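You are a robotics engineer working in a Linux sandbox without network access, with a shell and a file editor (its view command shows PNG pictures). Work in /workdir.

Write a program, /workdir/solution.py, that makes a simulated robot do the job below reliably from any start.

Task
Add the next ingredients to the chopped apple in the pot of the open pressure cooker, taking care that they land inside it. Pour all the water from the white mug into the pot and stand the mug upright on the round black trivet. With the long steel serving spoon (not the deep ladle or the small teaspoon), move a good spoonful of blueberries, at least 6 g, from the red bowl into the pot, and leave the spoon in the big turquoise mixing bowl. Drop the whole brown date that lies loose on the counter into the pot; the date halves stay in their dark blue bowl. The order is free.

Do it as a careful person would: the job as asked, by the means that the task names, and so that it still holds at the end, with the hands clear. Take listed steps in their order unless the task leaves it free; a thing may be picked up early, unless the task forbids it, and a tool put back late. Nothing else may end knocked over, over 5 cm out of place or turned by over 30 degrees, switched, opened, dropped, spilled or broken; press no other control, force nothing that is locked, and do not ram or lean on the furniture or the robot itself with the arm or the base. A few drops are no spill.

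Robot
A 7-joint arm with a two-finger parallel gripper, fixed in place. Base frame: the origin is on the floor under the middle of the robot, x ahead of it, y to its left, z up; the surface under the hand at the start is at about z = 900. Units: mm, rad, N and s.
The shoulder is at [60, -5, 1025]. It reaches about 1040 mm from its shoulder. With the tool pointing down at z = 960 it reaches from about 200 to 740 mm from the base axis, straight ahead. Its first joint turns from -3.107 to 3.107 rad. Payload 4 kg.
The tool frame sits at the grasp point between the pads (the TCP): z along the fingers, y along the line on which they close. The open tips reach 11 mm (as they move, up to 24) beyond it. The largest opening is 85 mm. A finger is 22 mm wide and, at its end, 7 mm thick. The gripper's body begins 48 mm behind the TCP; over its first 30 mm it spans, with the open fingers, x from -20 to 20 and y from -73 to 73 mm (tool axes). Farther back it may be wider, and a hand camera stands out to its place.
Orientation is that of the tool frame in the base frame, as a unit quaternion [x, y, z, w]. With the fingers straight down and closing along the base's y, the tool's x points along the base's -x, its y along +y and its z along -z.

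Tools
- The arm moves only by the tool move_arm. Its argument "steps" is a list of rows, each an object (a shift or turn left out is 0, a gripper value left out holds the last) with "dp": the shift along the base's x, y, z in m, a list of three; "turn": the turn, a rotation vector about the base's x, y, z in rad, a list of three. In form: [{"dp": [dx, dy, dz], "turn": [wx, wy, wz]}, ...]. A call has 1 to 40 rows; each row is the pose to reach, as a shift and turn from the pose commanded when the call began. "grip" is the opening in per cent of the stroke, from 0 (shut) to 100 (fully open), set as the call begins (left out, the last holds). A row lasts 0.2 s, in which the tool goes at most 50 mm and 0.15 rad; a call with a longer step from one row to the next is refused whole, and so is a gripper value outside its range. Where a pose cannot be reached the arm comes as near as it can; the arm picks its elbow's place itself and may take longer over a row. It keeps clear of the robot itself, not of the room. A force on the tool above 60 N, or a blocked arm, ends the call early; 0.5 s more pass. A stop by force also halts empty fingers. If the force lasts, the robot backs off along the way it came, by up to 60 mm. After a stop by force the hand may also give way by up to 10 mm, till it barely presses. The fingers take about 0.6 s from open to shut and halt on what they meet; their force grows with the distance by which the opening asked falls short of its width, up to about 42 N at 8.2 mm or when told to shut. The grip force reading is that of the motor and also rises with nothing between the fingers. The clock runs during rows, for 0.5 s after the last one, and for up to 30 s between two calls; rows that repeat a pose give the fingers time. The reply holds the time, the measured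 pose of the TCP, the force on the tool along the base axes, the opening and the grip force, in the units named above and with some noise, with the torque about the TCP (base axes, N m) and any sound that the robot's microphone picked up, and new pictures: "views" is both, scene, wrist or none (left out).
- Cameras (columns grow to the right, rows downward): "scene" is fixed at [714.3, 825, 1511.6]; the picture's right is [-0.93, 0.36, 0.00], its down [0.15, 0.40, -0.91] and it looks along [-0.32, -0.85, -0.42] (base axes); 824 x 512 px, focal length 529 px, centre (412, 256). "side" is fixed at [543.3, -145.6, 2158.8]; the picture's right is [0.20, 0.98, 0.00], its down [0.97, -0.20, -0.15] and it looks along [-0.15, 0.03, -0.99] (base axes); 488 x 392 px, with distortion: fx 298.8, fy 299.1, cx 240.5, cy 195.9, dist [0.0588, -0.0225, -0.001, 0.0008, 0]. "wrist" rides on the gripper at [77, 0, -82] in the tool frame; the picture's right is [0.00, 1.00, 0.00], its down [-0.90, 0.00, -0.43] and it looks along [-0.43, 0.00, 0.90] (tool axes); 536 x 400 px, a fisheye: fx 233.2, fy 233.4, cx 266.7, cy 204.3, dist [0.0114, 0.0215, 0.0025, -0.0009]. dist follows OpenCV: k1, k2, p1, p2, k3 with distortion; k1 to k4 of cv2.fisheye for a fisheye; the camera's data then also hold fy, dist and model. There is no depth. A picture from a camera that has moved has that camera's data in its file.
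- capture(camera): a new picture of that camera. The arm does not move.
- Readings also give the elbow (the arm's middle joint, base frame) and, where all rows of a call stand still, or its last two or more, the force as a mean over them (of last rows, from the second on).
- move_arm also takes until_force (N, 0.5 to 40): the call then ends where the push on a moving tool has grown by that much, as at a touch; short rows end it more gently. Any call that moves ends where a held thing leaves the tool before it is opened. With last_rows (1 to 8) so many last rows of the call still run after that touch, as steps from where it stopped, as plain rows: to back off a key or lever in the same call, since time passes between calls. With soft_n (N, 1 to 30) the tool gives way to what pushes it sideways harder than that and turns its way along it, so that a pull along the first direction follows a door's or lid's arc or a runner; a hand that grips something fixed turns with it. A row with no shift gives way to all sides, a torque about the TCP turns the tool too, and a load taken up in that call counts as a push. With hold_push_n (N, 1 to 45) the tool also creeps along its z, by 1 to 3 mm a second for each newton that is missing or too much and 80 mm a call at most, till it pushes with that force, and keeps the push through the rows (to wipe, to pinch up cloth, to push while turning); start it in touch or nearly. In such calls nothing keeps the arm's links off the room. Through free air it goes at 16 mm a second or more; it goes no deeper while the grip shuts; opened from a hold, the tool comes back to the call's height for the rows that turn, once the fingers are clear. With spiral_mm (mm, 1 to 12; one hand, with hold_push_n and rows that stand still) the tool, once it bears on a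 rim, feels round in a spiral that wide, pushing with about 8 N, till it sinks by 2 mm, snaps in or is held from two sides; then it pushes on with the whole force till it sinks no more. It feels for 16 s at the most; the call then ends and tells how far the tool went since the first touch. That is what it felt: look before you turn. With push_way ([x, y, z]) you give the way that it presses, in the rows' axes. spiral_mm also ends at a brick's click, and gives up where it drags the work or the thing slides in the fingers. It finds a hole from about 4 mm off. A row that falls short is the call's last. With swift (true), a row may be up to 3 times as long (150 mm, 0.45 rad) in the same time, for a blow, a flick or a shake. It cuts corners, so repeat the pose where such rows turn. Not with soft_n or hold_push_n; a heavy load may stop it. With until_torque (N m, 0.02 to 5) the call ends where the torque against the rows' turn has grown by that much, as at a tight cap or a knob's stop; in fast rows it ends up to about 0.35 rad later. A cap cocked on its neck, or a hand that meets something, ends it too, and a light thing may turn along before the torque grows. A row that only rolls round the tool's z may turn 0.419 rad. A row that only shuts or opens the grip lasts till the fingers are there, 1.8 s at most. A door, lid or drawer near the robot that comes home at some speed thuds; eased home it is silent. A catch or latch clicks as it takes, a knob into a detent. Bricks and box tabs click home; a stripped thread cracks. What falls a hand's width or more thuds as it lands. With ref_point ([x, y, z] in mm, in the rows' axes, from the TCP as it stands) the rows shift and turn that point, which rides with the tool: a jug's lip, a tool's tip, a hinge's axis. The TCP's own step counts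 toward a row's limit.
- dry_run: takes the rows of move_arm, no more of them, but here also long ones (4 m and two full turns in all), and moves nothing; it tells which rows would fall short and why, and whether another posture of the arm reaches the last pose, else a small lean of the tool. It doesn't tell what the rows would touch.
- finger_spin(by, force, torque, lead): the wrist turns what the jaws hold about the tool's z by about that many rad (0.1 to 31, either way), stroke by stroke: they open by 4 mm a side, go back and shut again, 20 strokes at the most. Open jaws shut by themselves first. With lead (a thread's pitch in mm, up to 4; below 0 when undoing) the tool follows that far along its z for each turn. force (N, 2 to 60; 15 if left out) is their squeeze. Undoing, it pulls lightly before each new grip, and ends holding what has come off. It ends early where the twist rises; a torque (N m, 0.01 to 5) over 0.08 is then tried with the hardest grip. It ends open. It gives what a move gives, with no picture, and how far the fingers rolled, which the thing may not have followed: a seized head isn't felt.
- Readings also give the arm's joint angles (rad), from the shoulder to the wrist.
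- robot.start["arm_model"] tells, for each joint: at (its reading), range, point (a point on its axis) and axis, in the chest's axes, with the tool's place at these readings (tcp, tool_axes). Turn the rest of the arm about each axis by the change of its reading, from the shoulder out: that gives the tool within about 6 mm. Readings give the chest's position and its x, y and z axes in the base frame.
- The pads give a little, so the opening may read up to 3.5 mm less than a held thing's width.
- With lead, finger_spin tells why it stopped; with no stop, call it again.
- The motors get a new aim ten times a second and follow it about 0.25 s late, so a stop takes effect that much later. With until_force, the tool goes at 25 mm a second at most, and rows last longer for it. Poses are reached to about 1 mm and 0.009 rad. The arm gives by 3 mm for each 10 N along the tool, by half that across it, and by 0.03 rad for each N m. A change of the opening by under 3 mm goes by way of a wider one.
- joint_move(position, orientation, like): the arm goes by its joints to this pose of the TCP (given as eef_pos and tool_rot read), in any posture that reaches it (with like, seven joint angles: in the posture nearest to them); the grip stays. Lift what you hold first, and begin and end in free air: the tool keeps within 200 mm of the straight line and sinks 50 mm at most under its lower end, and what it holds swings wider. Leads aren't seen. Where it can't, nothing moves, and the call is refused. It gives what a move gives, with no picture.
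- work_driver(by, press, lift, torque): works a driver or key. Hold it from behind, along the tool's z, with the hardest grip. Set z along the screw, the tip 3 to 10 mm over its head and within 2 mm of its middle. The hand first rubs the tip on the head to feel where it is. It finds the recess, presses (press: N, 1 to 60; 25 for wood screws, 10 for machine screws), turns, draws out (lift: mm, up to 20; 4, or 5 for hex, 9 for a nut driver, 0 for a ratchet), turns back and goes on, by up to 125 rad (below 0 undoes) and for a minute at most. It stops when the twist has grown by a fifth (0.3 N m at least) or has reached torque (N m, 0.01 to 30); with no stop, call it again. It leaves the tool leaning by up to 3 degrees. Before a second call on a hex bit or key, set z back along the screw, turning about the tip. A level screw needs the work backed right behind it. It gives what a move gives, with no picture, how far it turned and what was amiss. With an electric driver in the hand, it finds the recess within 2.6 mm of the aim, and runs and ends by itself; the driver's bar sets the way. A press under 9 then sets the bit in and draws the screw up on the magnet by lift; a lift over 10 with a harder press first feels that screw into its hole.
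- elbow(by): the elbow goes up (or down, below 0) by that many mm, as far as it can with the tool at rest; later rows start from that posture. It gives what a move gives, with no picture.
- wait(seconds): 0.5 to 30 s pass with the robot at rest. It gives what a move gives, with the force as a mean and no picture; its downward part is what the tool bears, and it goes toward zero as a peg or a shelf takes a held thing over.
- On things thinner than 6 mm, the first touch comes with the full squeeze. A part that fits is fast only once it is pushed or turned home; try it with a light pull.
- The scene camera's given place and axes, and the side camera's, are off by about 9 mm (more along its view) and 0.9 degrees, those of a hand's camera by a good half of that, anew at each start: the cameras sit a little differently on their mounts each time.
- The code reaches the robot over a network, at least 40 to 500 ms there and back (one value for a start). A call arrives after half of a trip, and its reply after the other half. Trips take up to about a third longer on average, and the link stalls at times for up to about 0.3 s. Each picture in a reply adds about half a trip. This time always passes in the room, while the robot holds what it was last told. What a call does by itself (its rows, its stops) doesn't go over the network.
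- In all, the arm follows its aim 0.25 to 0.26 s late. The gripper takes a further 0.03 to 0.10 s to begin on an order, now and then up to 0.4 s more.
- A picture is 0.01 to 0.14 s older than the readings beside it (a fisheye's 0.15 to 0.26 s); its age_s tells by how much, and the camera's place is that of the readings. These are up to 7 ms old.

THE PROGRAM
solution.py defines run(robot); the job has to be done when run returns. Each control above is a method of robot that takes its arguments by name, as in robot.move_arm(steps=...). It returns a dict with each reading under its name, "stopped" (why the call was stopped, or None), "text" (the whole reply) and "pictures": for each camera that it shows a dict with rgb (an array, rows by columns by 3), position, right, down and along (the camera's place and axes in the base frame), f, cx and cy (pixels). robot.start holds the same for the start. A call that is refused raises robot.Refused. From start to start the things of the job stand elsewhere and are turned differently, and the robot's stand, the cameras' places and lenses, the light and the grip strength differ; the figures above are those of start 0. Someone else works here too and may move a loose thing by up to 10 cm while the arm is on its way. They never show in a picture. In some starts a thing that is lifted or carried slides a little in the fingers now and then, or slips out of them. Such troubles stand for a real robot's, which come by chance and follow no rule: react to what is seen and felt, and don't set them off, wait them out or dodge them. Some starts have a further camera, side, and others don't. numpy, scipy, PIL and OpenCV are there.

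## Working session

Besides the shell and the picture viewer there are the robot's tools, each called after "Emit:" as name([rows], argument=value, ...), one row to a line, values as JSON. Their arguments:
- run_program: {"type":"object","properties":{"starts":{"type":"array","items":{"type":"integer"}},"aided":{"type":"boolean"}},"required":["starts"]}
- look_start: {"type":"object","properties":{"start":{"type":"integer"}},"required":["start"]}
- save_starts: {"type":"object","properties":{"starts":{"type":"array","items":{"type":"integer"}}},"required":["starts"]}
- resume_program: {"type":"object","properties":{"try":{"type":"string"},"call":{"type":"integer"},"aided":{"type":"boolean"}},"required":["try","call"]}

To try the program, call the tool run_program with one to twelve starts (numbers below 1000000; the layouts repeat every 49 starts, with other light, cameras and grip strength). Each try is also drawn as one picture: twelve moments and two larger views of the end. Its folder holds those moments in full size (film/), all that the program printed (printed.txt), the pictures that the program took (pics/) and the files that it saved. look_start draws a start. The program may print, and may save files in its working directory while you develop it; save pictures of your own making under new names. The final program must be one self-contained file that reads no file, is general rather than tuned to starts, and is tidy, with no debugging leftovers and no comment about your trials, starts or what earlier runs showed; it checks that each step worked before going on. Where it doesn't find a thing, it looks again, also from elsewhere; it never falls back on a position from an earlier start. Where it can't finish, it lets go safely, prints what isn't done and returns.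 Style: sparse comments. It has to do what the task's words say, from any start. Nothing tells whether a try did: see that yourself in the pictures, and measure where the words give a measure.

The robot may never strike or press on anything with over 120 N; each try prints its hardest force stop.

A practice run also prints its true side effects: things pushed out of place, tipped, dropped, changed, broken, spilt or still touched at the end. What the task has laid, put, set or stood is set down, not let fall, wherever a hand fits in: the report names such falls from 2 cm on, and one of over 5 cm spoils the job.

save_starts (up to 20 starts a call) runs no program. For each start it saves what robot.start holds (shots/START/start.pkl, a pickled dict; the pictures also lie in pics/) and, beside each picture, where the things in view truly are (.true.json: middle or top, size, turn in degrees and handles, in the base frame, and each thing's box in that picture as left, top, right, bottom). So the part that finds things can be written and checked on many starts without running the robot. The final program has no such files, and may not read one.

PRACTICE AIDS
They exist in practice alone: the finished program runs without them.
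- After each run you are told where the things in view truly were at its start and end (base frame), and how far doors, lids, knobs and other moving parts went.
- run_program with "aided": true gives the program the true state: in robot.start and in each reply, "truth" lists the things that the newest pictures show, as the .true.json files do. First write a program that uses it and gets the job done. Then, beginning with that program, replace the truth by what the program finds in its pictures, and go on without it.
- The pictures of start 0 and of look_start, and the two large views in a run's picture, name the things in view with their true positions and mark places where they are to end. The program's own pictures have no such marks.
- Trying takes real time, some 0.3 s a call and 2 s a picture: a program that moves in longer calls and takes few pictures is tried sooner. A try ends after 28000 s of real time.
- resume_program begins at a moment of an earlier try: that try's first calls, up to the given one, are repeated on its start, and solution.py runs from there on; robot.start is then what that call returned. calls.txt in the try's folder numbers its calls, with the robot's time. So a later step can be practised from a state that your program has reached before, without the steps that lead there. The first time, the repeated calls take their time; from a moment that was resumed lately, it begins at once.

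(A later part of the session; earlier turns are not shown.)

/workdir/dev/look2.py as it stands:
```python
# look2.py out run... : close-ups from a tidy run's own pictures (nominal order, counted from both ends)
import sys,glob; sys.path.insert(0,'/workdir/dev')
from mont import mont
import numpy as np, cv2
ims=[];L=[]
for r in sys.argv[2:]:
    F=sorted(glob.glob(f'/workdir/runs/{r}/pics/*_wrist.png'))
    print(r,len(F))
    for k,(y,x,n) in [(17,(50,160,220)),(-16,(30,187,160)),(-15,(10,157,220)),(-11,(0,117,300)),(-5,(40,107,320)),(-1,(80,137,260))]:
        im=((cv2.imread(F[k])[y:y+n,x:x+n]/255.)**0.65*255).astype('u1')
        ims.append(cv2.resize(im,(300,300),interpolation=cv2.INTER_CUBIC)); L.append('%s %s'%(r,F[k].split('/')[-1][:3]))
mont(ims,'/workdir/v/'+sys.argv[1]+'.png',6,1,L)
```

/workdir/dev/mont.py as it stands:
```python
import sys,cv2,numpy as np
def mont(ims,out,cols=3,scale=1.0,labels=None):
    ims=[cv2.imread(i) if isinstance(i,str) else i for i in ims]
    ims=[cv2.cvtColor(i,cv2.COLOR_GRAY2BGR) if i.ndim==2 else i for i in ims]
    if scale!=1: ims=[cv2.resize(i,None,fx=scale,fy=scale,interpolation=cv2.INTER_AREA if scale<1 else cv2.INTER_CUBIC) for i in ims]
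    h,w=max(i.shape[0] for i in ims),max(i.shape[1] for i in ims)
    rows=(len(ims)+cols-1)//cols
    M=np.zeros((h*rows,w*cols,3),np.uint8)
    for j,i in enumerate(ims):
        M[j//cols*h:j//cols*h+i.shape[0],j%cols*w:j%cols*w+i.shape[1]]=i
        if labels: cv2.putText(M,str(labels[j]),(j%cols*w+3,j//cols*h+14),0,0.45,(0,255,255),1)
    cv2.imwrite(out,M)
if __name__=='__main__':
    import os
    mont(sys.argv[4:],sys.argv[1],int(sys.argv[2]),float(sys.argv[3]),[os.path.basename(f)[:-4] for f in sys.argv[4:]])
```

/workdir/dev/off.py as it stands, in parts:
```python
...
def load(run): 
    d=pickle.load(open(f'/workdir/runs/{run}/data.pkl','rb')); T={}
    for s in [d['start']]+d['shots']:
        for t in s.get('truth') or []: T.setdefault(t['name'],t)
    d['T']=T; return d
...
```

View /workdir/v/a.png

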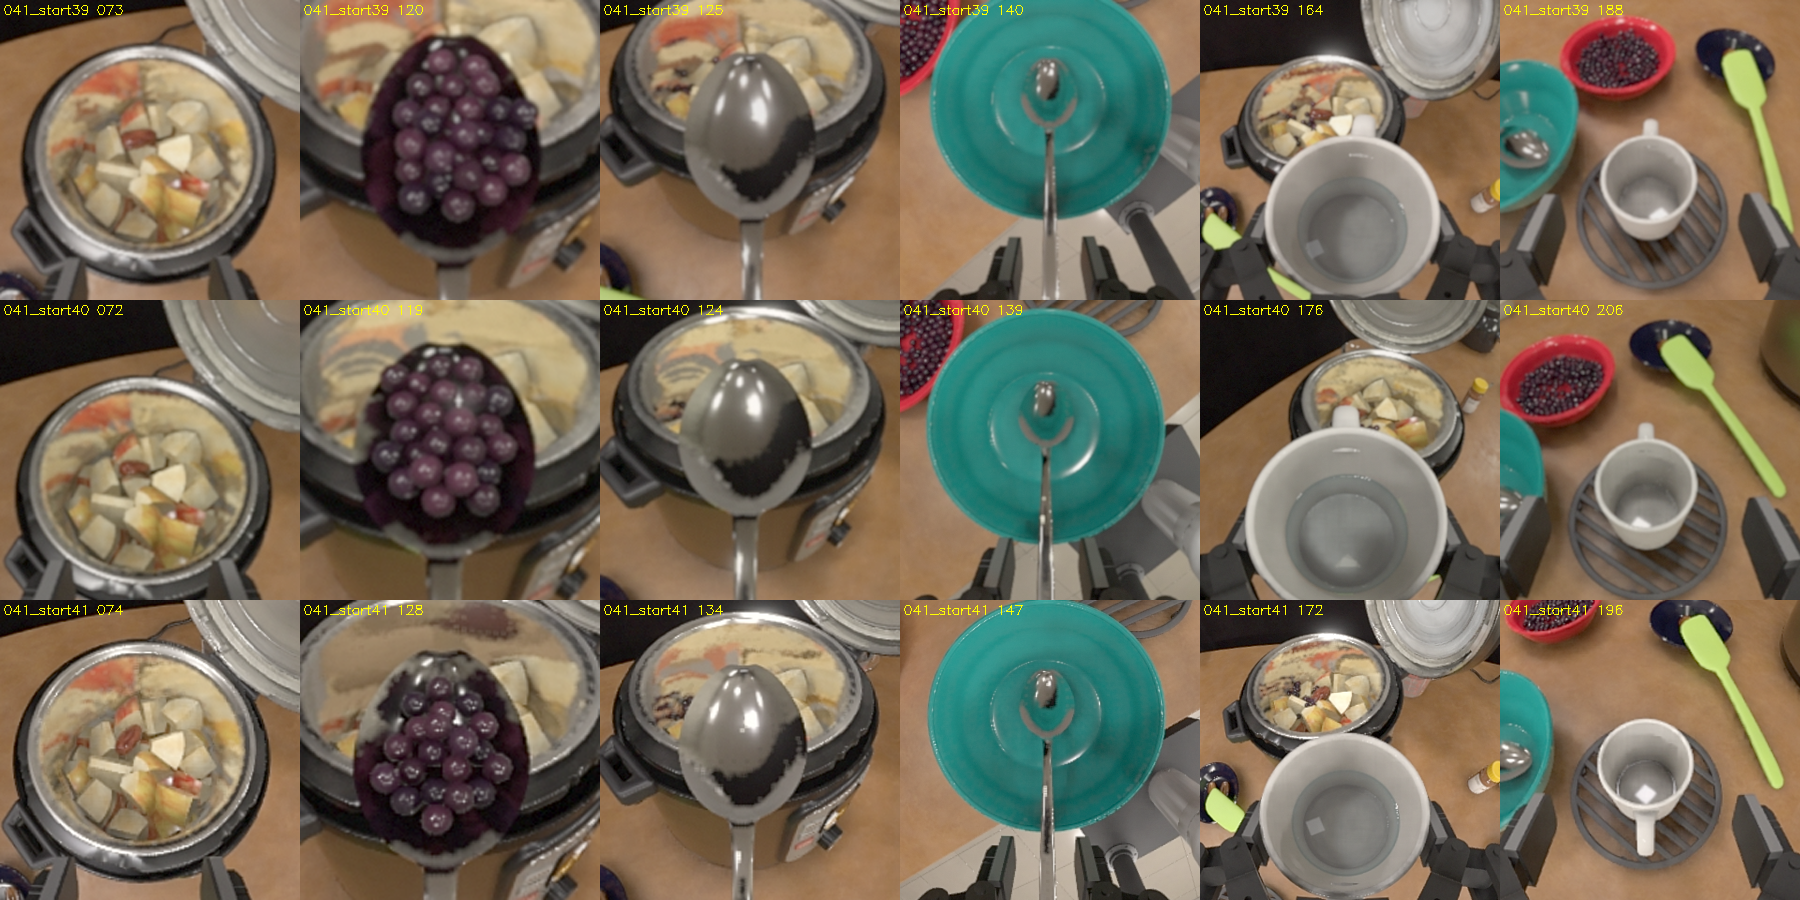

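Emit:
run_program(starts=[42,43,44,45,46,47,48])

```text
start 42: the program ran to its end; ended at 622 s after 308 calls; force stops 0; side effects: none; picture: runs/042_start42/film.png
truly, at the start (base frame, mm): mug middle [423.0, -634.0, 947.0], turned -72.0 degrees; inner pot middle [832.0, -200.0, 1056.0], turned -57.0 degrees; trivet middle [440.0, -80.0, 909.0], turned -90.0 degrees; serving spoon middle [357.0, -416.0, 911.0], turned 126.0 degrees; blueberry bowl middle [530.0, 140.0, 928.0], turned -90.0 degrees; mixing bowl middle [330.0, 90.0, 943.0], turned -90.0 degrees; date middle [293.0, -237.0, 910.0], turned -131.0 degrees; spatula middle [617.0, -85.0, 927.0], turned 64.0 degrees; date bowl middle [693.0, 42.0, 919.0], turned -90.0 degrees; date half middle [703.0, 57.0, 912.0], turned 26.0 degrees; date half middle [703.0, 23.0, 912.0], turned 0.0 degrees; apple piece middle [765.0, -176.0, 1047.0], turned -58.0 degrees; pressure key middle [709.0, -236.0, 1053.0], slid to -0.0 (shut 0.0, open 2.0); apple piece middle [802.0, -145.0, 1050.0], turned -147.0 degrees; apple piece middle [791.0, -155.0, 1031.0], turned -137.0 degrees; steam key middle [709.0, -236.0, 1032.0], slid to -0.0 (shut 0.0, open 2.0)
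truly, at the end (base frame, mm): mug middle [452.0, -65.0, 965.0], turned 59.0 degrees; inner pot middle [832.0, -200.0, 1056.0], turned -57.0 degrees; trivet middle [440.0, -80.0, 909.0], turned -90.0 degrees; serving spoon middle [270.0, 141.0, 974.0], turned -42.0 degrees; blueberry bowl middle [530.0, 140.0, 928.0], turned -90.0 degrees; mixing bowl middle [330.0, 90.0, 943.0], turned -90.0 degrees; date middle [857.0, -203.0, 1055.0], turned -21.0 degrees; spatula middle [617.0, -85.0, 927.0], turned 64.0 degrees; pressure key middle [709.0, -236.0, 1053.0], slid to -0.0 (shut 0.0, open 2.0); steam key middle [709.0, -236.0, 1032.0], slid to -0.0 (shut 0.0, open 2.0); stop key middle [709.0, -236.0, 1004.0], slid to -0.0 (shut 0.0, open 2.0); apple piece middle [765.0, -176.0, 1047.0], turned -58.0 degrees; minutes dial middle [719.0, -275.0, 976.0], turned to 0.0 degrees (shut 0.0, open 270.0); date bowl middle [693.0, 42.0, 919.0], turned -90.0 degrees; date half middle [703.0, 23.0, 912.0], turned 0.0 degrees; apple piece middle [772.0, -194.0, 1025.0], turned -108.0 degrees
truly, parts that move: pressure key slides from 0 (shut) to 2 (open) mm: -0 at the start, -0 to -0 on the way, -0 at the end; steam key slides from 0 (shut) to 2 (open) mm: -0 at the start, -0 to -0 on the way, -0 at the end; stop key slides from 0 (shut) to 2 (open) mm: -0 at the start, -0 to -0 on the way, -0 at the end; dial turns from 0 (shut) to 355 (open) degrees: 0 at the start, 0 to 0 on the way, 0 at the end; minutes dial turns from 0 (shut) to 270 (open) degrees: 0 at the start, 0 to 0 on the way, 0 at the end; simmer key slides from 0 (shut) to 2 (open) mm: -0 at the start, -0 to -0 on the way, -0 at the end; warm key slides from 0 (shut) to 2 (open) mm: -0 at the start, -0 to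 -0 on the way, -0 at the end; start key slides from 0 (shut) to 2 (open) mm: -0 at the start, -0 to -0 on the way, -0 at the end
Trouble: the spoon sat badly between the pads
Trouble: the spoon sat badly between the pads
Trouble: the spoon slipped out
About 20 berries are in the pot.
About 175 g of water are poured.
All done.

start 43: the program ran to its end; ended at 487 s after 220 calls; force stops 0; side effects: none; picture: runs/042_start43/film.png
truly, at the start (base frame, mm): mug middle [449.0, -325.0, 947.0], turned -13.0 degrees; inner pot middle [832.0, -150.0, 1056.0], turned -57.0 degrees; trivet middle [440.0, -30.0, 909.0], turned -90.0 degrees; serving spoon middle [299.0, -294.0, 911.0], turned 98.0 degrees; blueberry bowl middle [554.0, 293.0, 928.0], turned -95.0 degrees; mixing bowl middle [330.0, 140.0, 943.0], turned -90.0 degrees; date middle [306.0, -21.0, 910.0], turned 178.0 degrees; spatula middle [617.0, -35.0, 927.0], turned 64.0 degrees; pressure key middle [709.0, -186.0, 1053.0], slid to -0.0 (shut 0.0, open 2.0); steam key middle [709.0, -186.0, 1032.0], slid to -0.0 (shut 0.0, open 2.0); stop key middle [709.0, -186.0, 1004.0], slid to -0.0 (shut 0.0, open 2.0); date bowl middle [693.0, 92.0, 919.0], turned -90.0 degrees; apple piece middle [765.0, -126.0, 1047.0], turned -58.0 degrees; date half middle [703.0, 73.0, 912.0], turned 0.0 degrees; minutes dial middle [719.0, -225.0, 976.0], turned to 0.0 degrees (shut 0.0, open 270.0); apple piece middle [772.0, -144.0, 1025.0], turned -108.0 degrees
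truly, at the end (base frame, mm): mug middle [457.0, -16.0, 965.0], turned 30.0 degrees; inner pot middle [832.0, -150.0, 1056.0], turned -57.0 degrees; trivet middle [440.0, -30.0, 909.0], turned -90.0 degrees; serving spoon middle [326.0, 175.0, 971.0], turned -21.0 degrees; blueberry bowl middle [554.0, 293.0, 928.0], turned -95.0 degrees; mixing bowl middle [391.0, 149.0, 943.0], turned -87.0 degrees; date middle [859.0, -155.0, 1055.0], turned 160.0 degrees; spatula middle [617.0, -35.0, 927.0], turned 64.0 degrees; pressure key middle [709.0, -186.0, 1053.0], slid to -0.0 (shut 0.0, open 2.0); steam key middle [709.0, -186.0, 1032.0], slid to -0.0 (shut 0.0, open 2.0); stop key middle [709.0, -186.0, 1004.0], slid to -0.0 (shut 0.0, open 2.0); apple piece middle [765.0, -126.0, 1047.0], turned -58.0 degrees; minutes dial middle [719.0, -225.0, 976.0], turned to 0.0 degrees (shut 0.0, open 270.0); apple piece middle [772.0, -144.0, 1025.0], turned -108.0 degrees; apple piece middle [767.0, -178.0, 1039.0], turned 75.0 degrees; date bowl middle [693.0, 92.0, 919.0], turned -90.0 degrees
truly, parts that move: pressure key slides from 0 (shut) to 2 (open) mm: -0 at the start, -0 to -0 on the way, -0 at the end; steam key slides from 0 (shut) to 2 (open) mm: -0 at the start, -0 to -0 on the way, -0 at the end; stop key slides from 0 (shut) to 2 (open) mm: -0 at the start, -0 to -0 on the way, -0 at the end; minutes dial turns from 0 (shut) to 270 (open) degrees: 0 at the start, 0 to 0 on the way, 0 at the end; simmer key slides from 0 (shut) to 2 (open) mm: -0 at the start, -0 to -0 on the way, -0 at the end; dial turns from 0 (shut) to 355 (open) degrees: 0 at the start, 0 to 0 on the way, 0 at the end; warm key slides from 0 (shut) to 2 (open) mm: -0 at the start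, -0 to -0 on the way, -0 at the end; start key slides from 0 (shut) to 2 (open) mm: -0 at the start, -0 to -0 on the way, -0 at the end
The date does not show among the apple, but it is not on the counter.
Trouble: the spoon was not found
Trouble: the spoon was not found
About 22 berries are in the pot.
About 170 g of water are poured.
All done.

start 44: the program ran to its end; ended at 385 s after 165 calls; force stops 0; side effects: none; picture: runs/042_start44/film.png
truly, at the start (base frame, mm): mug middle [441.0, -412.0, 947.0], turned 110.0 degrees; inner pot middle [782.0, -200.0, 1056.0], turned -57.0 degrees; trivet middle [390.0, -80.0, 909.0], turned -90.0 degrees; serving spoon middle [312.0, -359.0, 911.0], turned -78.0 degrees; blueberry bowl middle [480.0, 140.0, 928.0], turned -90.0 degrees; mixing bowl middle [280.0, 90.0, 943.0], turned -90.0 degrees; date middle [211.0, -142.0, 910.0], turned 127.0 degrees; spatula middle [567.0, -85.0, 927.0], turned 64.0 degrees; date bowl middle [643.0, 42.0, 919.0], turned -90.0 degrees; date half middle [653.0, 57.0, 912.0], turned 26.0 degrees; date half middle [653.0, 23.0, 912.0], turned 0.0 degrees; apple piece middle [715.0, -176.0, 1047.0], turned -58.0 degrees; apple piece middle [752.0, -145.0, 1050.0], turned -147.0 degrees; apple piece middle [741.0, -155.0, 1031.0], turned -137.0 degrees; apple piece middle [777.0, -131.0, 1048.0], turned -123.0 degrees; pressure key middle [659.0, -236.0, 1053.0], slid to -0.0 (shut 0.0, open 2.0)
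truly, at the end (base frame, mm): mug middle [384.0, -95.0, 965.0], turned -113.0 degrees; inner pot middle [782.0, -200.0, 1056.0], turned -57.0 degrees; trivet middle [390.0, -80.0, 909.0], turned -90.0 degrees; serving spoon middle [239.0, 145.0, 970.0], turned -53.0 degrees; blueberry bowl middle [480.0, 140.0, 928.0], turned -90.0 degrees; mixing bowl middle [280.0, 90.0, 943.0], turned -90.0 degrees; date middle [797.0, -185.0, 1054.0], turned 101.0 degrees; spatula middle [567.0, -85.0, 927.0], turned 64.0 degrees; pressure key middle [659.0, -236.0, 1053.0], slid to -0.0 (shut 0.0, open 2.0); steam key middle [659.0, -236.0, 1032.0], slid to -0.0 (shut 0.0, open 2.0); stop key middle [659.0, -236.0, 1004.0], slid to -0.0 (shut 0.0, open 2.0); apple piece middle [715.0, -176.0, 1047.0], turned -58.0 degrees; minutes dial middle [669.0, -275.0, 976.0], turned to 0.0 degrees (shut 0.0, open 270.0); apple piece middle [721.0, -194.0, 1025.0], turned -107.0 degrees; apple piece middle [717.0, -228.0, 1039.0], turned 75.0 degrees; date bowl middle [643.0, 42.0, 919.0], turned -90.0 degrees
truly, parts that move: pressure key slides from 0 (shut) to 2 (open) mm: -0 at the start, -0 to -0 on the way, -0 at the end; steam key slides from 0 (shut) to 2 (open) mm: -0 at the start, -0 to -0 on the way, -0 at the end; stop key slides from 0 (shut) to 2 (open) mm: -0 at the start, -0 to -0 on the way, -0 at the end; simmer key slides from 0 (shut) to 2 (open) mm: -0 at the start, -0 to -0 on the way, -0 at the end; warm key slides from 0 (shut) to 2 (open) mm: -0 at the start, -0 to -0 on the way, -0 at the end; minutes dial turns from 0 (shut) to 270 (open) degrees: 0 at the start, 0 to 0 on the way, 0 at the end; start key slides from 0 (shut) to 2 (open) mm: -0 at the start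, -0 to -0 on the way, -0 at the end; dial turns from 0 (shut) to 355 (open) degrees: 0 at the start, 0 to 0 on the way, 0 at the end
About 19 berries are in the pot.
About 148 g of water are poured.
All done.

start 45: the program ran to its end; ended at 399 s after 162 calls; force stops 0; side effects: none; picture: runs/042_start45/film.png
truly, at the start (base frame, mm): mug middle [406.0, -435.0, 947.0], turned -81.0 degrees; inner pot middle [782.0, -150.0, 1056.0], turned -57.0 degrees; trivet middle [390.0, -30.0, 909.0], turned -90.0 degrees; serving spoon middle [284.0, -322.0, 911.0], turned -83.0 degrees; blueberry bowl middle [480.0, 190.0, 928.0], turned -90.0 degrees; mixing bowl middle [280.0, 140.0, 943.0], turned -90.0 degrees; date middle [460.0, -234.0, 910.0], turned 175.0 degrees; pressure key middle [659.0, -186.0, 1053.0], slid to -0.0 (shut 0.0, open 2.0); steam key middle [659.0, -186.0, 1032.0], slid to -0.0 (shut 0.0, open 2.0); stop key middle [659.0, -186.0, 1004.0], slid to -0.0 (shut 0.0, open 2.0); spatula middle [567.0, -35.0, 927.0], turned 64.0 degrees; apple piece middle [715.0, -126.0, 1047.0], turned -58.0 degrees; apple piece middle [717.0, -178.0, 1040.0], turned 76.0 degrees; apple piece middle [722.0, -144.0, 1025.0], turned -108.0 degrees; minutes dial middle [669.0, -225.0, 976.0], turned to 0.0 degrees (shut 0.0, open 270.0); apple piece middle [735.0, -176.0, 1057.0], turned 129.0 degrees
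truly, at the end (base frame, mm): mug middle [394.0, -12.0, 965.0], turned 81.0 degrees; inner pot middle [782.0, -150.0, 1056.0], turned -57.0 degrees; trivet middle [390.0, -30.0, 909.0], turned -90.0 degrees; serving spoon middle [218.0, 171.0, 971.0], turned -27.0 degrees; blueberry bowl middle [480.0, 190.0, 928.0], turned -90.0 degrees; mixing bowl middle [280.0, 140.0, 943.0], turned -90.0 degrees; date middle [801.0, -143.0, 1056.0], turned -107.0 degrees; spatula middle [567.0, -35.0, 927.0], turned 64.0 degrees; pressure key middle [659.0, -186.0, 1053.0], slid to -0.0 (shut 0.0, open 2.0); steam key middle [659.0, -186.0, 1032.0], slid to -0.0 (shut 0.0, open 2.0); stop key middle [659.0, -186.0, 1004.0], slid to -0.0 (shut 0.0, open 2.0); apple piece middle [715.0, -126.0, 1047.0], turned -58.0 degrees; minutes dial middle [669.0, -225.0, 976.0], turned to 0.0 degrees (shut 0.0, open 270.0); apple piece middle [722.0, -144.0, 1025.0], turned -107.0 degrees; apple piece middle [717.0, -178.0, 1039.0], turned 75.0 degrees; date bowl middle [643.0, 92.0, 919.0], turned -90.0 degrees
truly, parts that move: pressure key slides from 0 (shut) to 2 (open) mm: -0 at the start, -0 to -0 on the way, -0 at the end; steam key slides from 0 (shut) to 2 (open) mm: -0 at the start, -0 to -0 on the way, -0 at the end; stop key slides from 0 (shut) to 2 (open) mm: -0 at the start, -0 to -0 on the way, -0 at the end; minutes dial turns from 0 (shut) to 270 (open) degrees: 0 at the start, 0 to 0 on the way, 0 at the end; simmer key slides from 0 (shut) to 2 (open) mm: -0 at the start, -0 to -0 on the way, -0 at the end; warm key slides from 0 (shut) to 2 (open) mm: -0 at the start, -0 to -0 on the way, -0 at the end; start key slides from 0 (shut) to 2 (open) mm: -0 at the start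, -0 to -0 on the way, -0 at the end; dial turns from 0 (shut) to 355 (open) degrees: 0 at the start, 0 to 0 on the way, 0 at the end
About 17 berries are in the pot.
About 184 g of water are poured.
All done.

start 46: the program ran to its end; ended at 350 s after 168 calls; force stops 0; side effects: none; picture: runs/042_start46/film.png
truly, at the start (base frame, mm): mug middle [454.0, -256.0, 947.0], turned -77.0 degrees; inner pot middle [832.0, -100.0, 1056.0], turned -57.0 degrees; trivet middle [440.0, 20.0, 909.0], turned -90.0 degrees; serving spoon middle [326.0, -309.0, 911.0], turned 76.0 degrees; blueberry bowl middle [530.0, 240.0, 928.0], turned -90.0 degrees; mixing bowl middle [330.0, 190.0, 943.0], turned -90.0 degrees; date middle [309.0, 28.0, 910.0], turned 48.0 degrees; spatula middle [617.0, 15.0, 927.0], turned 64.0 degrees; pressure key middle [709.0, -136.0, 1053.0], slid to -0.0 (shut 0.0, open 2.0); steam key middle [709.0, -136.0, 1032.0], slid to -0.0 (shut 0.0, open 2.0); stop key middle [709.0, -136.0, 1004.0], slid to -0.0 (shut 0.0, open 2.0); minutes dial middle [719.0, -175.0, 976.0], turned to 0.0 degrees (shut 0.0, open 270.0); date bowl middle [693.0, 142.0, 919.0], turned -90.0 degrees; simmer key middle [751.0, -199.0, 1053.0], slid to -0.0 (shut 0.0, open 2.0); date half middle [703.0, 123.0, 912.0], turned 0.0 degrees; warm key middle [751.0, -199.0, 1032.0], slid to -0.0 (shut 0.0, open 2.0)
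truly, at the end (base frame, mm): mug middle [452.0, 36.0, 965.0], turned 57.0 degrees; inner pot middle [832.0, -100.0, 1056.0], turned -57.0 degrees; trivet middle [440.0, 20.0, 909.0], turned -90.0 degrees; serving spoon middle [262.0, 200.0, 970.0], turned -9.0 degrees; blueberry bowl middle [530.0, 240.0, 928.0], turned -90.0 degrees; mixing bowl middle [330.0, 190.0, 943.0], turned -90.0 degrees; date middle [867.0, -95.0, 1051.0], turned -99.0 degrees; spatula middle [617.0, 15.0, 927.0], turned 64.0 degrees; pressure key middle [709.0, -136.0, 1053.0], slid to -0.0 (shut 0.0, open 2.0); steam key middle [709.0, -136.0, 1032.0], slid to -0.0 (shut 0.0, open 2.0); stop key middle [709.0, -136.0, 1004.0], slid to -0.0 (shut 0.0, open 2.0); minutes dial middle [719.0, -175.0, 976.0], turned to 0.0 degrees (shut 0.0, open 270.0); date bowl middle [693.0, 142.0, 919.0], turned -90.0 degrees; date half middle [703.0, 123.0, 912.0], turned 0.0 degrees; simmer key middle [751.0, -199.0, 1053.0], slid to -0.0 (shut 0.0, open 2.0); warm key middle [751.0, -199.0, 1032.0], slid to -0.0 (shut 0.0, open 2.0)
truly, parts that move: pressure key slides from 0 (shut) to 2 (open) mm: -0 at the start, -0 to -0 on the way, -0 at the end; steam key slides from 0 (shut) to 2 (open) mm: -0 at the start, -0 to -0 on the way, -0 at the end; stop key slides from 0 (shut) to 2 (open) mm: -0 at the start, -0 to -0 on the way, -0 at the end; minutes dial turns from 0 (shut) to 270 (open) degrees: 0 at the start, 0 to 0 on the way, 0 at the end; simmer key slides from 0 (shut) to 2 (open) mm: -0 at the start, -0 to -0 on the way, -0 at the end; warm key slides from 0 (shut) to 2 (open) mm: -0 at the start, -0 to -0 on the way, -0 at the end; dial turns from 0 (shut) to 355 (open) degrees: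 0 at the start, 0 to 0 on the way, 0 at the end; start key slides from 0 (shut) to 2 (open) mm: -0 at the start, -0 to -0 on the way, -0 at the end
About 18 berries are in the pot.
About 154 g of water are poured.
All done.

start 47: the program ran to its end; ended at 374 s after 158 calls; force stops 0; side effects: none; picture: runs/042_start47/film.png
truly, at the start (base frame, mm): mug middle [295.0, -475.0, 947.0], turned 13.0 degrees; inner pot middle [782.0, -150.0, 1056.0], turned -57.0 degrees; trivet middle [390.0, -30.0, 909.0], turned -90.0 degrees; serving spoon middle [270.0, -250.0, 911.0], turned -90.0 degrees; blueberry bowl middle [480.0, 190.0, 928.0], turned -90.0 degrees; mixing bowl middle [280.0, 140.0, 943.0], turned -90.0 degrees; date middle [364.0, -328.0, 910.0], turned 86.0 degrees; spatula middle [567.0, -35.0, 927.0], turned 64.0 degrees; date bowl middle [643.0, 92.0, 919.0], turned -90.0 degrees; date half middle [653.0, 107.0, 912.0], turned 26.0 degrees; date half middle [653.0, 73.0, 912.0], turned 0.0 degrees; apple piece middle [715.0, -126.0, 1047.0], turned -58.0 degrees; apple piece middle [752.0, -95.0, 1050.0], turned -147.0 degrees; apple piece middle [741.0, -105.0, 1031.0], turned -137.0 degrees; steam key middle [659.0, -186.0, 1032.0], slid to -0.0 (shut 0.0, open 2.0); apple piece middle [777.0, -81.0, 1048.0], turned -123.0 degrees
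truly, at the end (base frame, mm): mug middle [400.0, -11.0, 965.0], turned 55.0 degrees; inner pot middle [782.0, -150.0, 1056.0], turned -57.0 degrees; trivet middle [390.0, -30.0, 909.0], turned -90.0 degrees; serving spoon middle [217.0, 173.0, 971.0], turned -28.0 degrees; blueberry bowl middle [480.0, 190.0, 928.0], turned -90.0 degrees; mixing bowl middle [280.0, 140.0, 943.0], turned -90.0 degrees; date middle [819.0, -163.0, 1055.0], turned -49.0 degrees; spatula middle [567.0, -35.0, 927.0], turned 64.0 degrees; pressure key middle [659.0, -186.0, 1053.0], slid to -0.0 (shut 0.0, open 2.0); steam key middle [659.0, -186.0, 1032.0], slid to -0.0 (shut 0.0, open 2.0); stop key middle [659.0, -186.0, 1004.0], slid to -0.0 (shut 0.0, open 2.0); apple piece middle [715.0, -126.0, 1047.0], turned -58.0 degrees; minutes dial middle [669.0, -225.0, 976.0], turned to 0.0 degrees (shut 0.0, open 270.0); date bowl middle [643.0, 92.0, 919.0], turned -90.0 degrees; date half middle [653.0, 73.0, 912.0], turned 0.0 degrees; apple piece middle [740.0, -105.0, 1031.0], turned -138.0 degrees
truly, parts that move: steam key slides from 0 (shut) to 2 (open) mm: -0 at the start, -0 to -0 on the way, -0 at the end; pressure key slides from 0 (shut) to 2 (open) mm: -0 at the start, -0 to -0 on the way, -0 at the end; stop key slides from 0 (shut) to 2 (open) mm: -0 at the start, -0 to -0 on the way, -0 at the end; simmer key slides from 0 (shut) to 2 (open) mm: -0 at the start, -0 to -0 on the way, -0 at the end; minutes dial turns from 0 (shut) to 270 (open) degrees: 0 at the start, 0 to 0 on the way, 0 at the end; warm key slides from 0 (shut) to 2 (open) mm: -0 at the start, -0 to -0 on the way, -0 at the end; start key slides from 0 (shut) to 2 (open) mm: -0 at the start, -0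 to -0 on the way, -0 at the end; dial turns from 0 (shut) to 355 (open) degrees: 0 at the start, 0 to 0 on the way, 0 at the end
About 18 berries are in the pot.
About 159 g of water are poured.
All done.

start 48: the program ran to its end; ended at 399 s after 190 calls; force stops 0; side effects: none; picture: runs/042_start48/film.png
truly, at the start (base frame, mm): mug middle [407.0, -599.0, 947.0], turned 172.0 degrees; inner pot middle [832.0, -200.0, 1056.0], turned -57.0 degrees; trivet middle [440.0, -80.0, 909.0], turned -90.0 degrees; serving spoon middle [283.0, -272.0, 911.0], turned -92.0 degrees; blueberry bowl middle [573.0, 245.0, 928.0], turned -121.0 degrees; mixing bowl middle [330.0, 90.0, 943.0], turned -90.0 degrees; date middle [308.0, -106.0, 910.0], turned 164.0 degrees; spatula middle [617.0, -85.0, 927.0], turned 64.0 degrees; date bowl middle [693.0, 42.0, 919.0], turned -90.0 degrees; date half middle [703.0, 57.0, 912.0], turned 26.0 degrees; date half middle [703.0, 23.0, 912.0], turned 0.0 degrees; apple piece middle [765.0, -176.0, 1047.0], turned -58.0 degrees; apple piece middle [802.0, -145.0, 1050.0], turned -147.0 degrees; apple piece middle [791.0, -155.0, 1031.0], turned -137.0 degrees; pressure key middle [709.0, -236.0, 1053.0], slid to -0.0 (shut 0.0, open 2.0); steam key middle [709.0, -236.0, 1032.0], slid to -0.0 (shut 0.0, open 2.0)
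truly, at the end (base frame, mm): mug middle [427.0, -88.0, 965.0], turned -147.0 degrees; inner pot middle [832.0, -200.0, 1056.0], turned -57.0 degrees; trivet middle [440.0, -80.0, 909.0], turned -90.0 degrees; serving spoon middle [277.0, 137.0, 971.0], turned -41.0 degrees; blueberry bowl middle [573.0, 245.0, 928.0], turned -121.0 degrees; mixing bowl middle [330.0, 90.0, 943.0], turned -90.0 degrees; date middle [869.0, -186.0, 1056.0], turned -116.0 degrees; spatula middle [617.0, -85.0, 927.0], turned 64.0 degrees; pressure key middle [709.0, -236.0, 1053.0], slid to -0.0 (shut 0.0, open 2.0); steam key middle [709.0, -236.0, 1032.0], slid to -0.0 (shut 0.0, open 2.0); stop key middle [709.0, -236.0, 1004.0], slid to -0.0 (shut 0.0, open 2.0); apple piece middle [765.0, -176.0, 1047.0], turned -58.0 degrees; minutes dial middle [719.0, -275.0, 976.0], turned to 0.0 degrees (shut 0.0, open 270.0); date bowl middle [693.0, 42.0, 919.0], turned -90.0 degrees; date half middle [703.0, 23.0, 912.0], turned 0.0 degrees; apple piece middle [772.0, -194.0, 1025.0], turned -108.0 degrees
truly, parts that move: pressure key slides from 0 (shut) to 2 (open) mm: -0 at the start, -0 to -0 on the way, -0 at the end; steam key slides from 0 (shut) to 2 (open) mm: -0 at the start, -0 to -0 on the way, -0 at the end; stop key slides from 0 (shut) to 2 (open) mm: -0 at the start, -0 to -0 on the way, -0 at the end; dial turns from 0 (shut) to 355 (open) degrees: 0 at the start, 0 to 0 on the way, 0 at the end; minutes dial turns from 0 (shut) to 270 (open) degrees: 0 at the start, 0 to 0 on the way, 0 at the end; simmer key slides from 0 (shut) to 2 (open) mm: -0 at the start, -0 to -0 on the way, -0 at the end; warm key slides from 0 (shut) to 2 (open) mm: -0 at the start, -0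 to -0 on the way, -0 at the end; start key slides from 0 (shut) to 2 (open) mm: -0 at the start, -0 to -0 on the way, -0 at the end
Trouble: the spoon sat badly between the pads
About 18 berries are in the pot.
About 182 g of water are poured.
All done.
```

```bash
cd /workdir && cmp solution.py dev/final.py && cmp solution.py runs/042_start48/solution.py && echo same && python3 dev/look2.py a 042_start44 042_start45 042_start46 042_start47 && python3 dev/mont.py v/all43.png 10 0.36 $(ls runs/042_start43/pics/*_wrist.png) && python3 dev/mont.py v/all42.png 10 0.36 $(ls runs/042_start42/pics/*_wrist.png | tail -n +13) && python3 dev/mont.py v/all48.png 10 0.36 $(ls runs/042_start48/pics/*_wrist.png | tail -n +13)
```

```text
same
042_start44 43
042_start45 43
042_start46 43
042_start47 43
```

View /workdir/v/a.png

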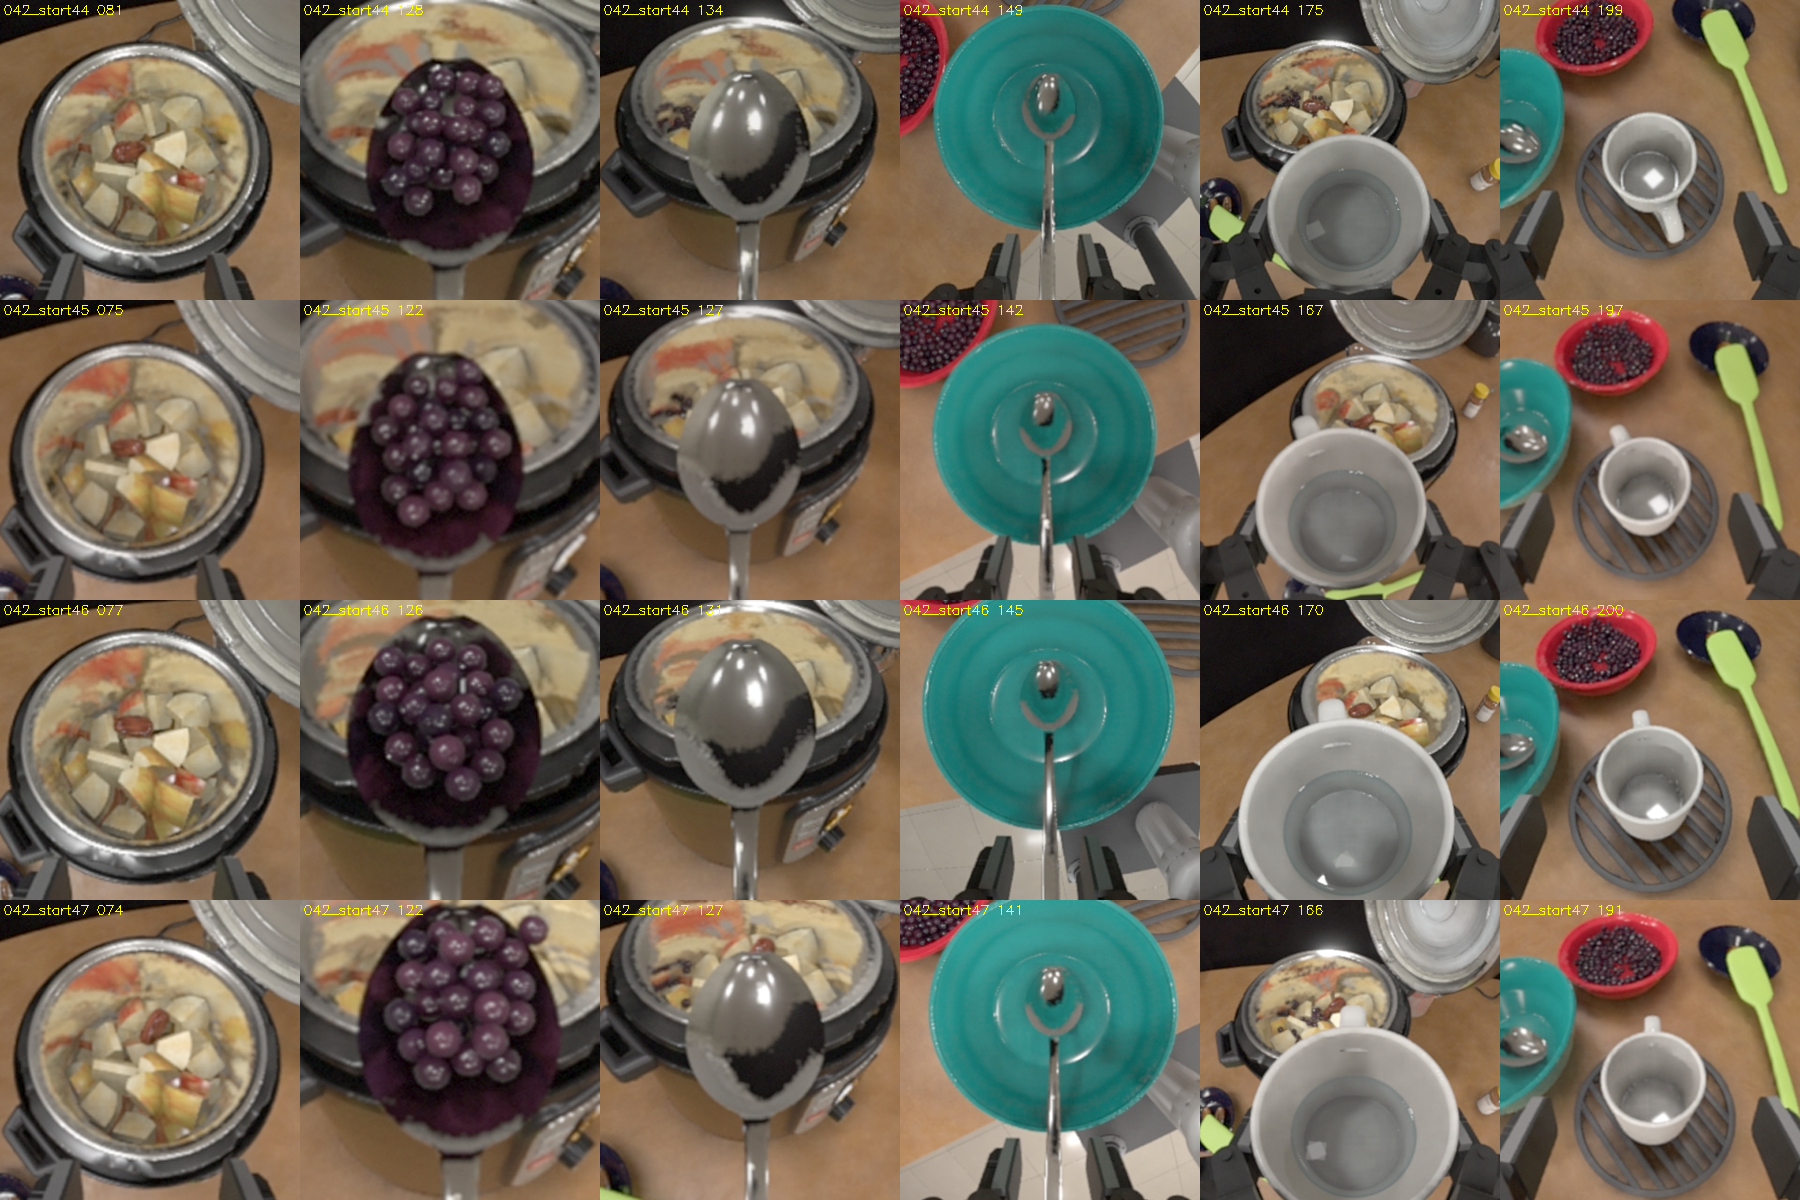

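View /workdir/v/all43.png

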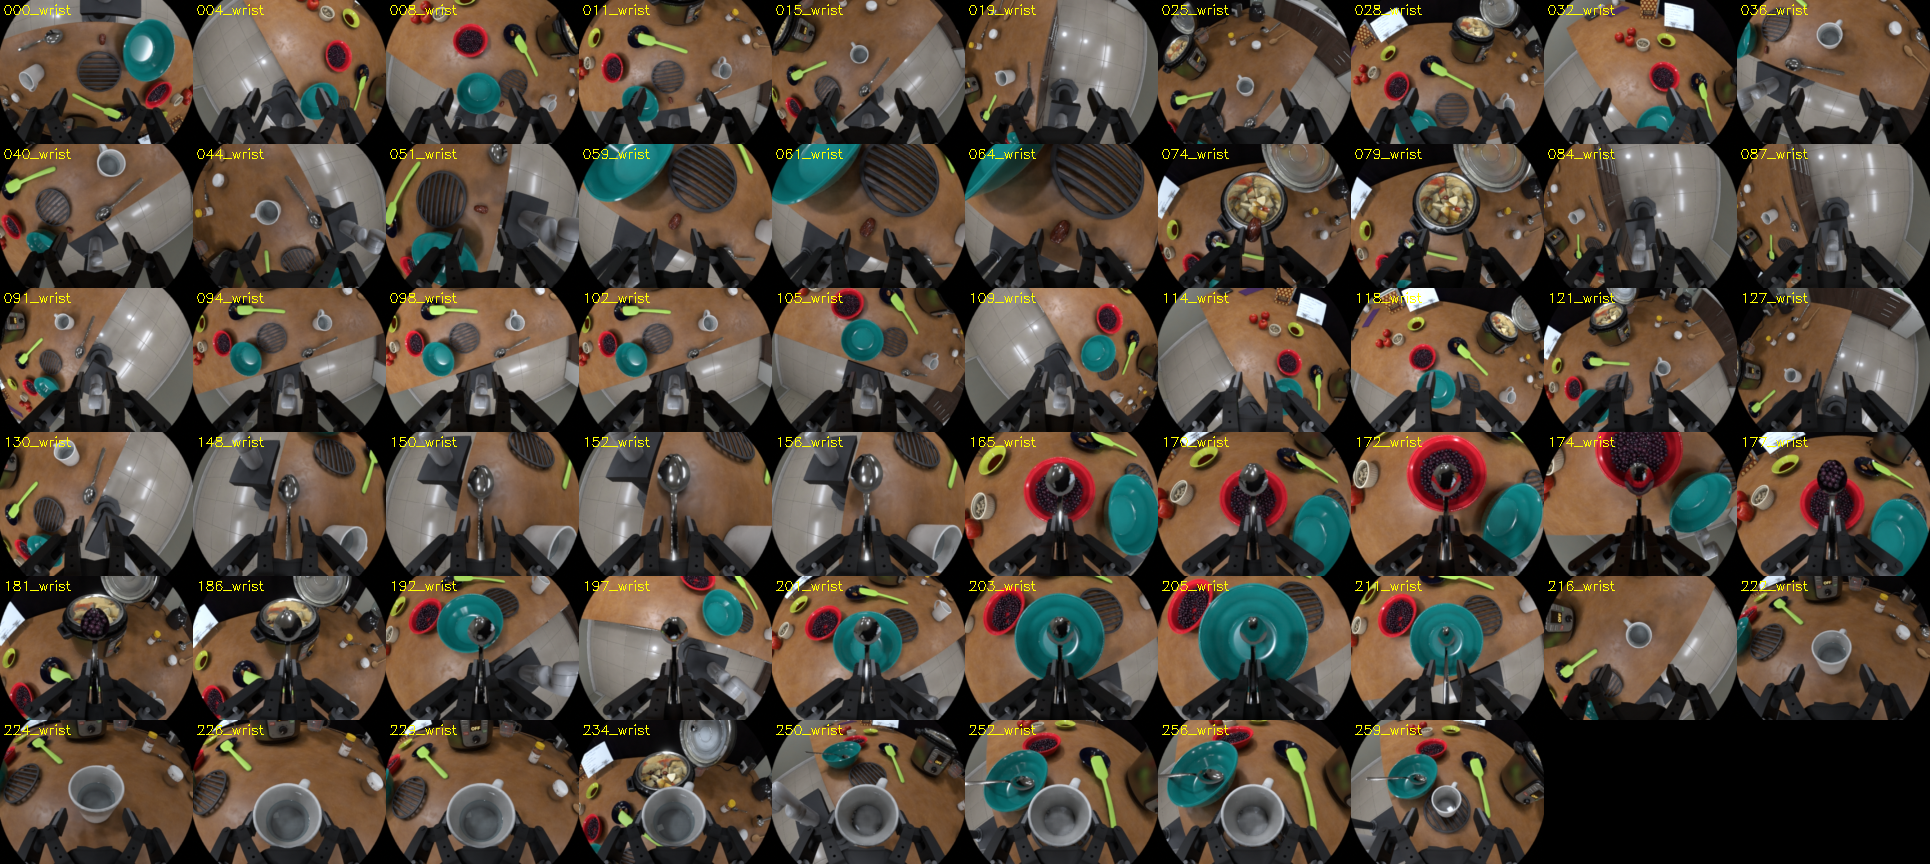

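```bash
cd /workdir && sed -n 58,128p runs/042_start43/calls.txt | tr '\n' ';'; echo; python3 - <<'E'
import json,glob,numpy as np
for f in sorted(glob.glob('runs/042_start43/pics/*_wrist.json'))[15:33]:
    d=json.load(open(f))
    p=np.array(d['position']);a=np.array(d['along'])
    print(f[-14:-11],p.round(0),a.round(2),'az %.0f r %.0f'%(np.degrees(np.arctan2(p[1]+5,p[0]-60)),np.hypot(p[0]-60,p[1]+5)))
print(d.keys())
E
cat runs/042_start43/printed.txt
```

```text
58 131.2 s move_arm;59 132.3 s move_arm;60 135.4 s move_arm;61 135.7 s capture;62 139.2 s joint_move;63 141.6 s joint_move;64 143.1 s move_arm;65 143.3 s capture;66 145.5 s move_arm;67 147.1 s move_arm;68 147.3 s capture;69 150.2 s joint_move;70 151.7 s move_arm;71 151.9 s capture;72 154.8 s joint_move;73 156.3 s move_arm;74 156.5 s capture;75 164.7 s move_arm;76 166.4 s move_arm;77 166.6 s capture;78 173.9 s move_arm;79 175.4 s move_arm;80 175.7 s capture;81 178.5 s joint_move;82 180.0 s move_arm;83 180.3 s capture;84 183.1 s joint_move;85 184.7 s move_arm;86 184.9 s capture;87 186.7 s joint_move;88 188.4 s joint_move;89 190.2 s joint_move;90 191.7 s move_arm;91 191.9 s capture;92 194.8 s joint_move;93 196.4 s move_arm;94 196.6 s capture;95 199.4 s joint_move;96 201.0 s move_arm;97 201.2 s capture;98 201.8 s dry_run;99 204.4 s move_arm;100 205.9 s move_arm;101 206.1 s capture;102 214.6 s joint_move;103 216.2 s move_arm;104 216.4 s capture;105 218.7 s move_arm;106 221.0 s move_arm;107 223.6 s joint_move;108 224.9 s joint_move;109 226.9 s move_arm;110 230.5 s move_arm;111 231.8 s wait;112 234.0 s move_arm;113 235.1 s move_arm;114 237.2 s move_arm;115 240.7 s joint_move;116 245.0 s joint_move;117 247.6 s joint_move;118 249.3 s move_arm;119 249.5 s capture;120 252.4 s move_arm;121 252.6 s capture;122 255.1 s move_arm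;123 255.4 s capture;124 256.7 s move_arm;125 258.8 s move_arm;126 259.1 s capture;127 262.0 s move_arm;128 265.9 s joint_move;
064 [ 346.    3. 1028.] [-0.16 -0.1  -0.98] az 2 r 286
074 [ 727. -127. 1368.] [ 0.16 -0.03 -0.99] az -10 r 678
079 [ 729. -129. 1367.] [ 0.16 -0.03 -0.99] az -11 r 681
084 [ -11. -404. 1388.] [ 0.06  0.35 -0.93] az -100 r 405
087 [ -10. -402. 1388.] [ 0.06  0.34 -0.94] az -100 r 403
091 [ 263. -354. 1388.] [-0.17  0.31 -0.94] az -60 r 404
094 [ 444. -141. 1389.] [-0.33  0.13 -0.94] az -20 r 408
098 [ 445. -140. 1388.] [-0.33  0.12 -0.94] az -19 r 408
102 [ 444. -139. 1388.] [-0.33  0.12 -0.94] az -19 r 407
105 [ 444.  141. 1388.] [-0.33 -0.12 -0.94] az 21 r 411
109 [ 264.  355. 1388.] [-0.18 -0.3  -0.94] az 60 r 414
114 [ 279.  315. 1433.] [ 0.17  0.24 -0.96] az 56 r 388
118 [ 430.  100. 1432.] [ 0.27  0.07 -0.96] az 16 r 385
121 [ 407. -162. 1432.] [ 0.26 -0.12 -0.96] az -24 r 380
127 [ 190. -359. 1432.] [ 0.09 -0.27 -0.96] az -70 r 377
130 [ 273. -234. 1258.] [-0.08  0.17 -0.98] az -47 r 313
148 [ 296. -279. 1121.] [-0.03  0.16 -0.99] az -49 r 361
150 [ 297. -281. 1078.] [-0.02  0.17 -0.99] az -49 r 363
dict_keys(['position', 'right', 'down', 'along', 'f', 'cx', 'cy', 'fy', 'dist', 'model', 'age_s'])
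The date does not show among the apple, but it is not on the counter.
Trouble: the spoon was not found
Trouble: the spoon was not found
About 22 berries are in the pot.
About 170 g of water are poured.
All done.
```

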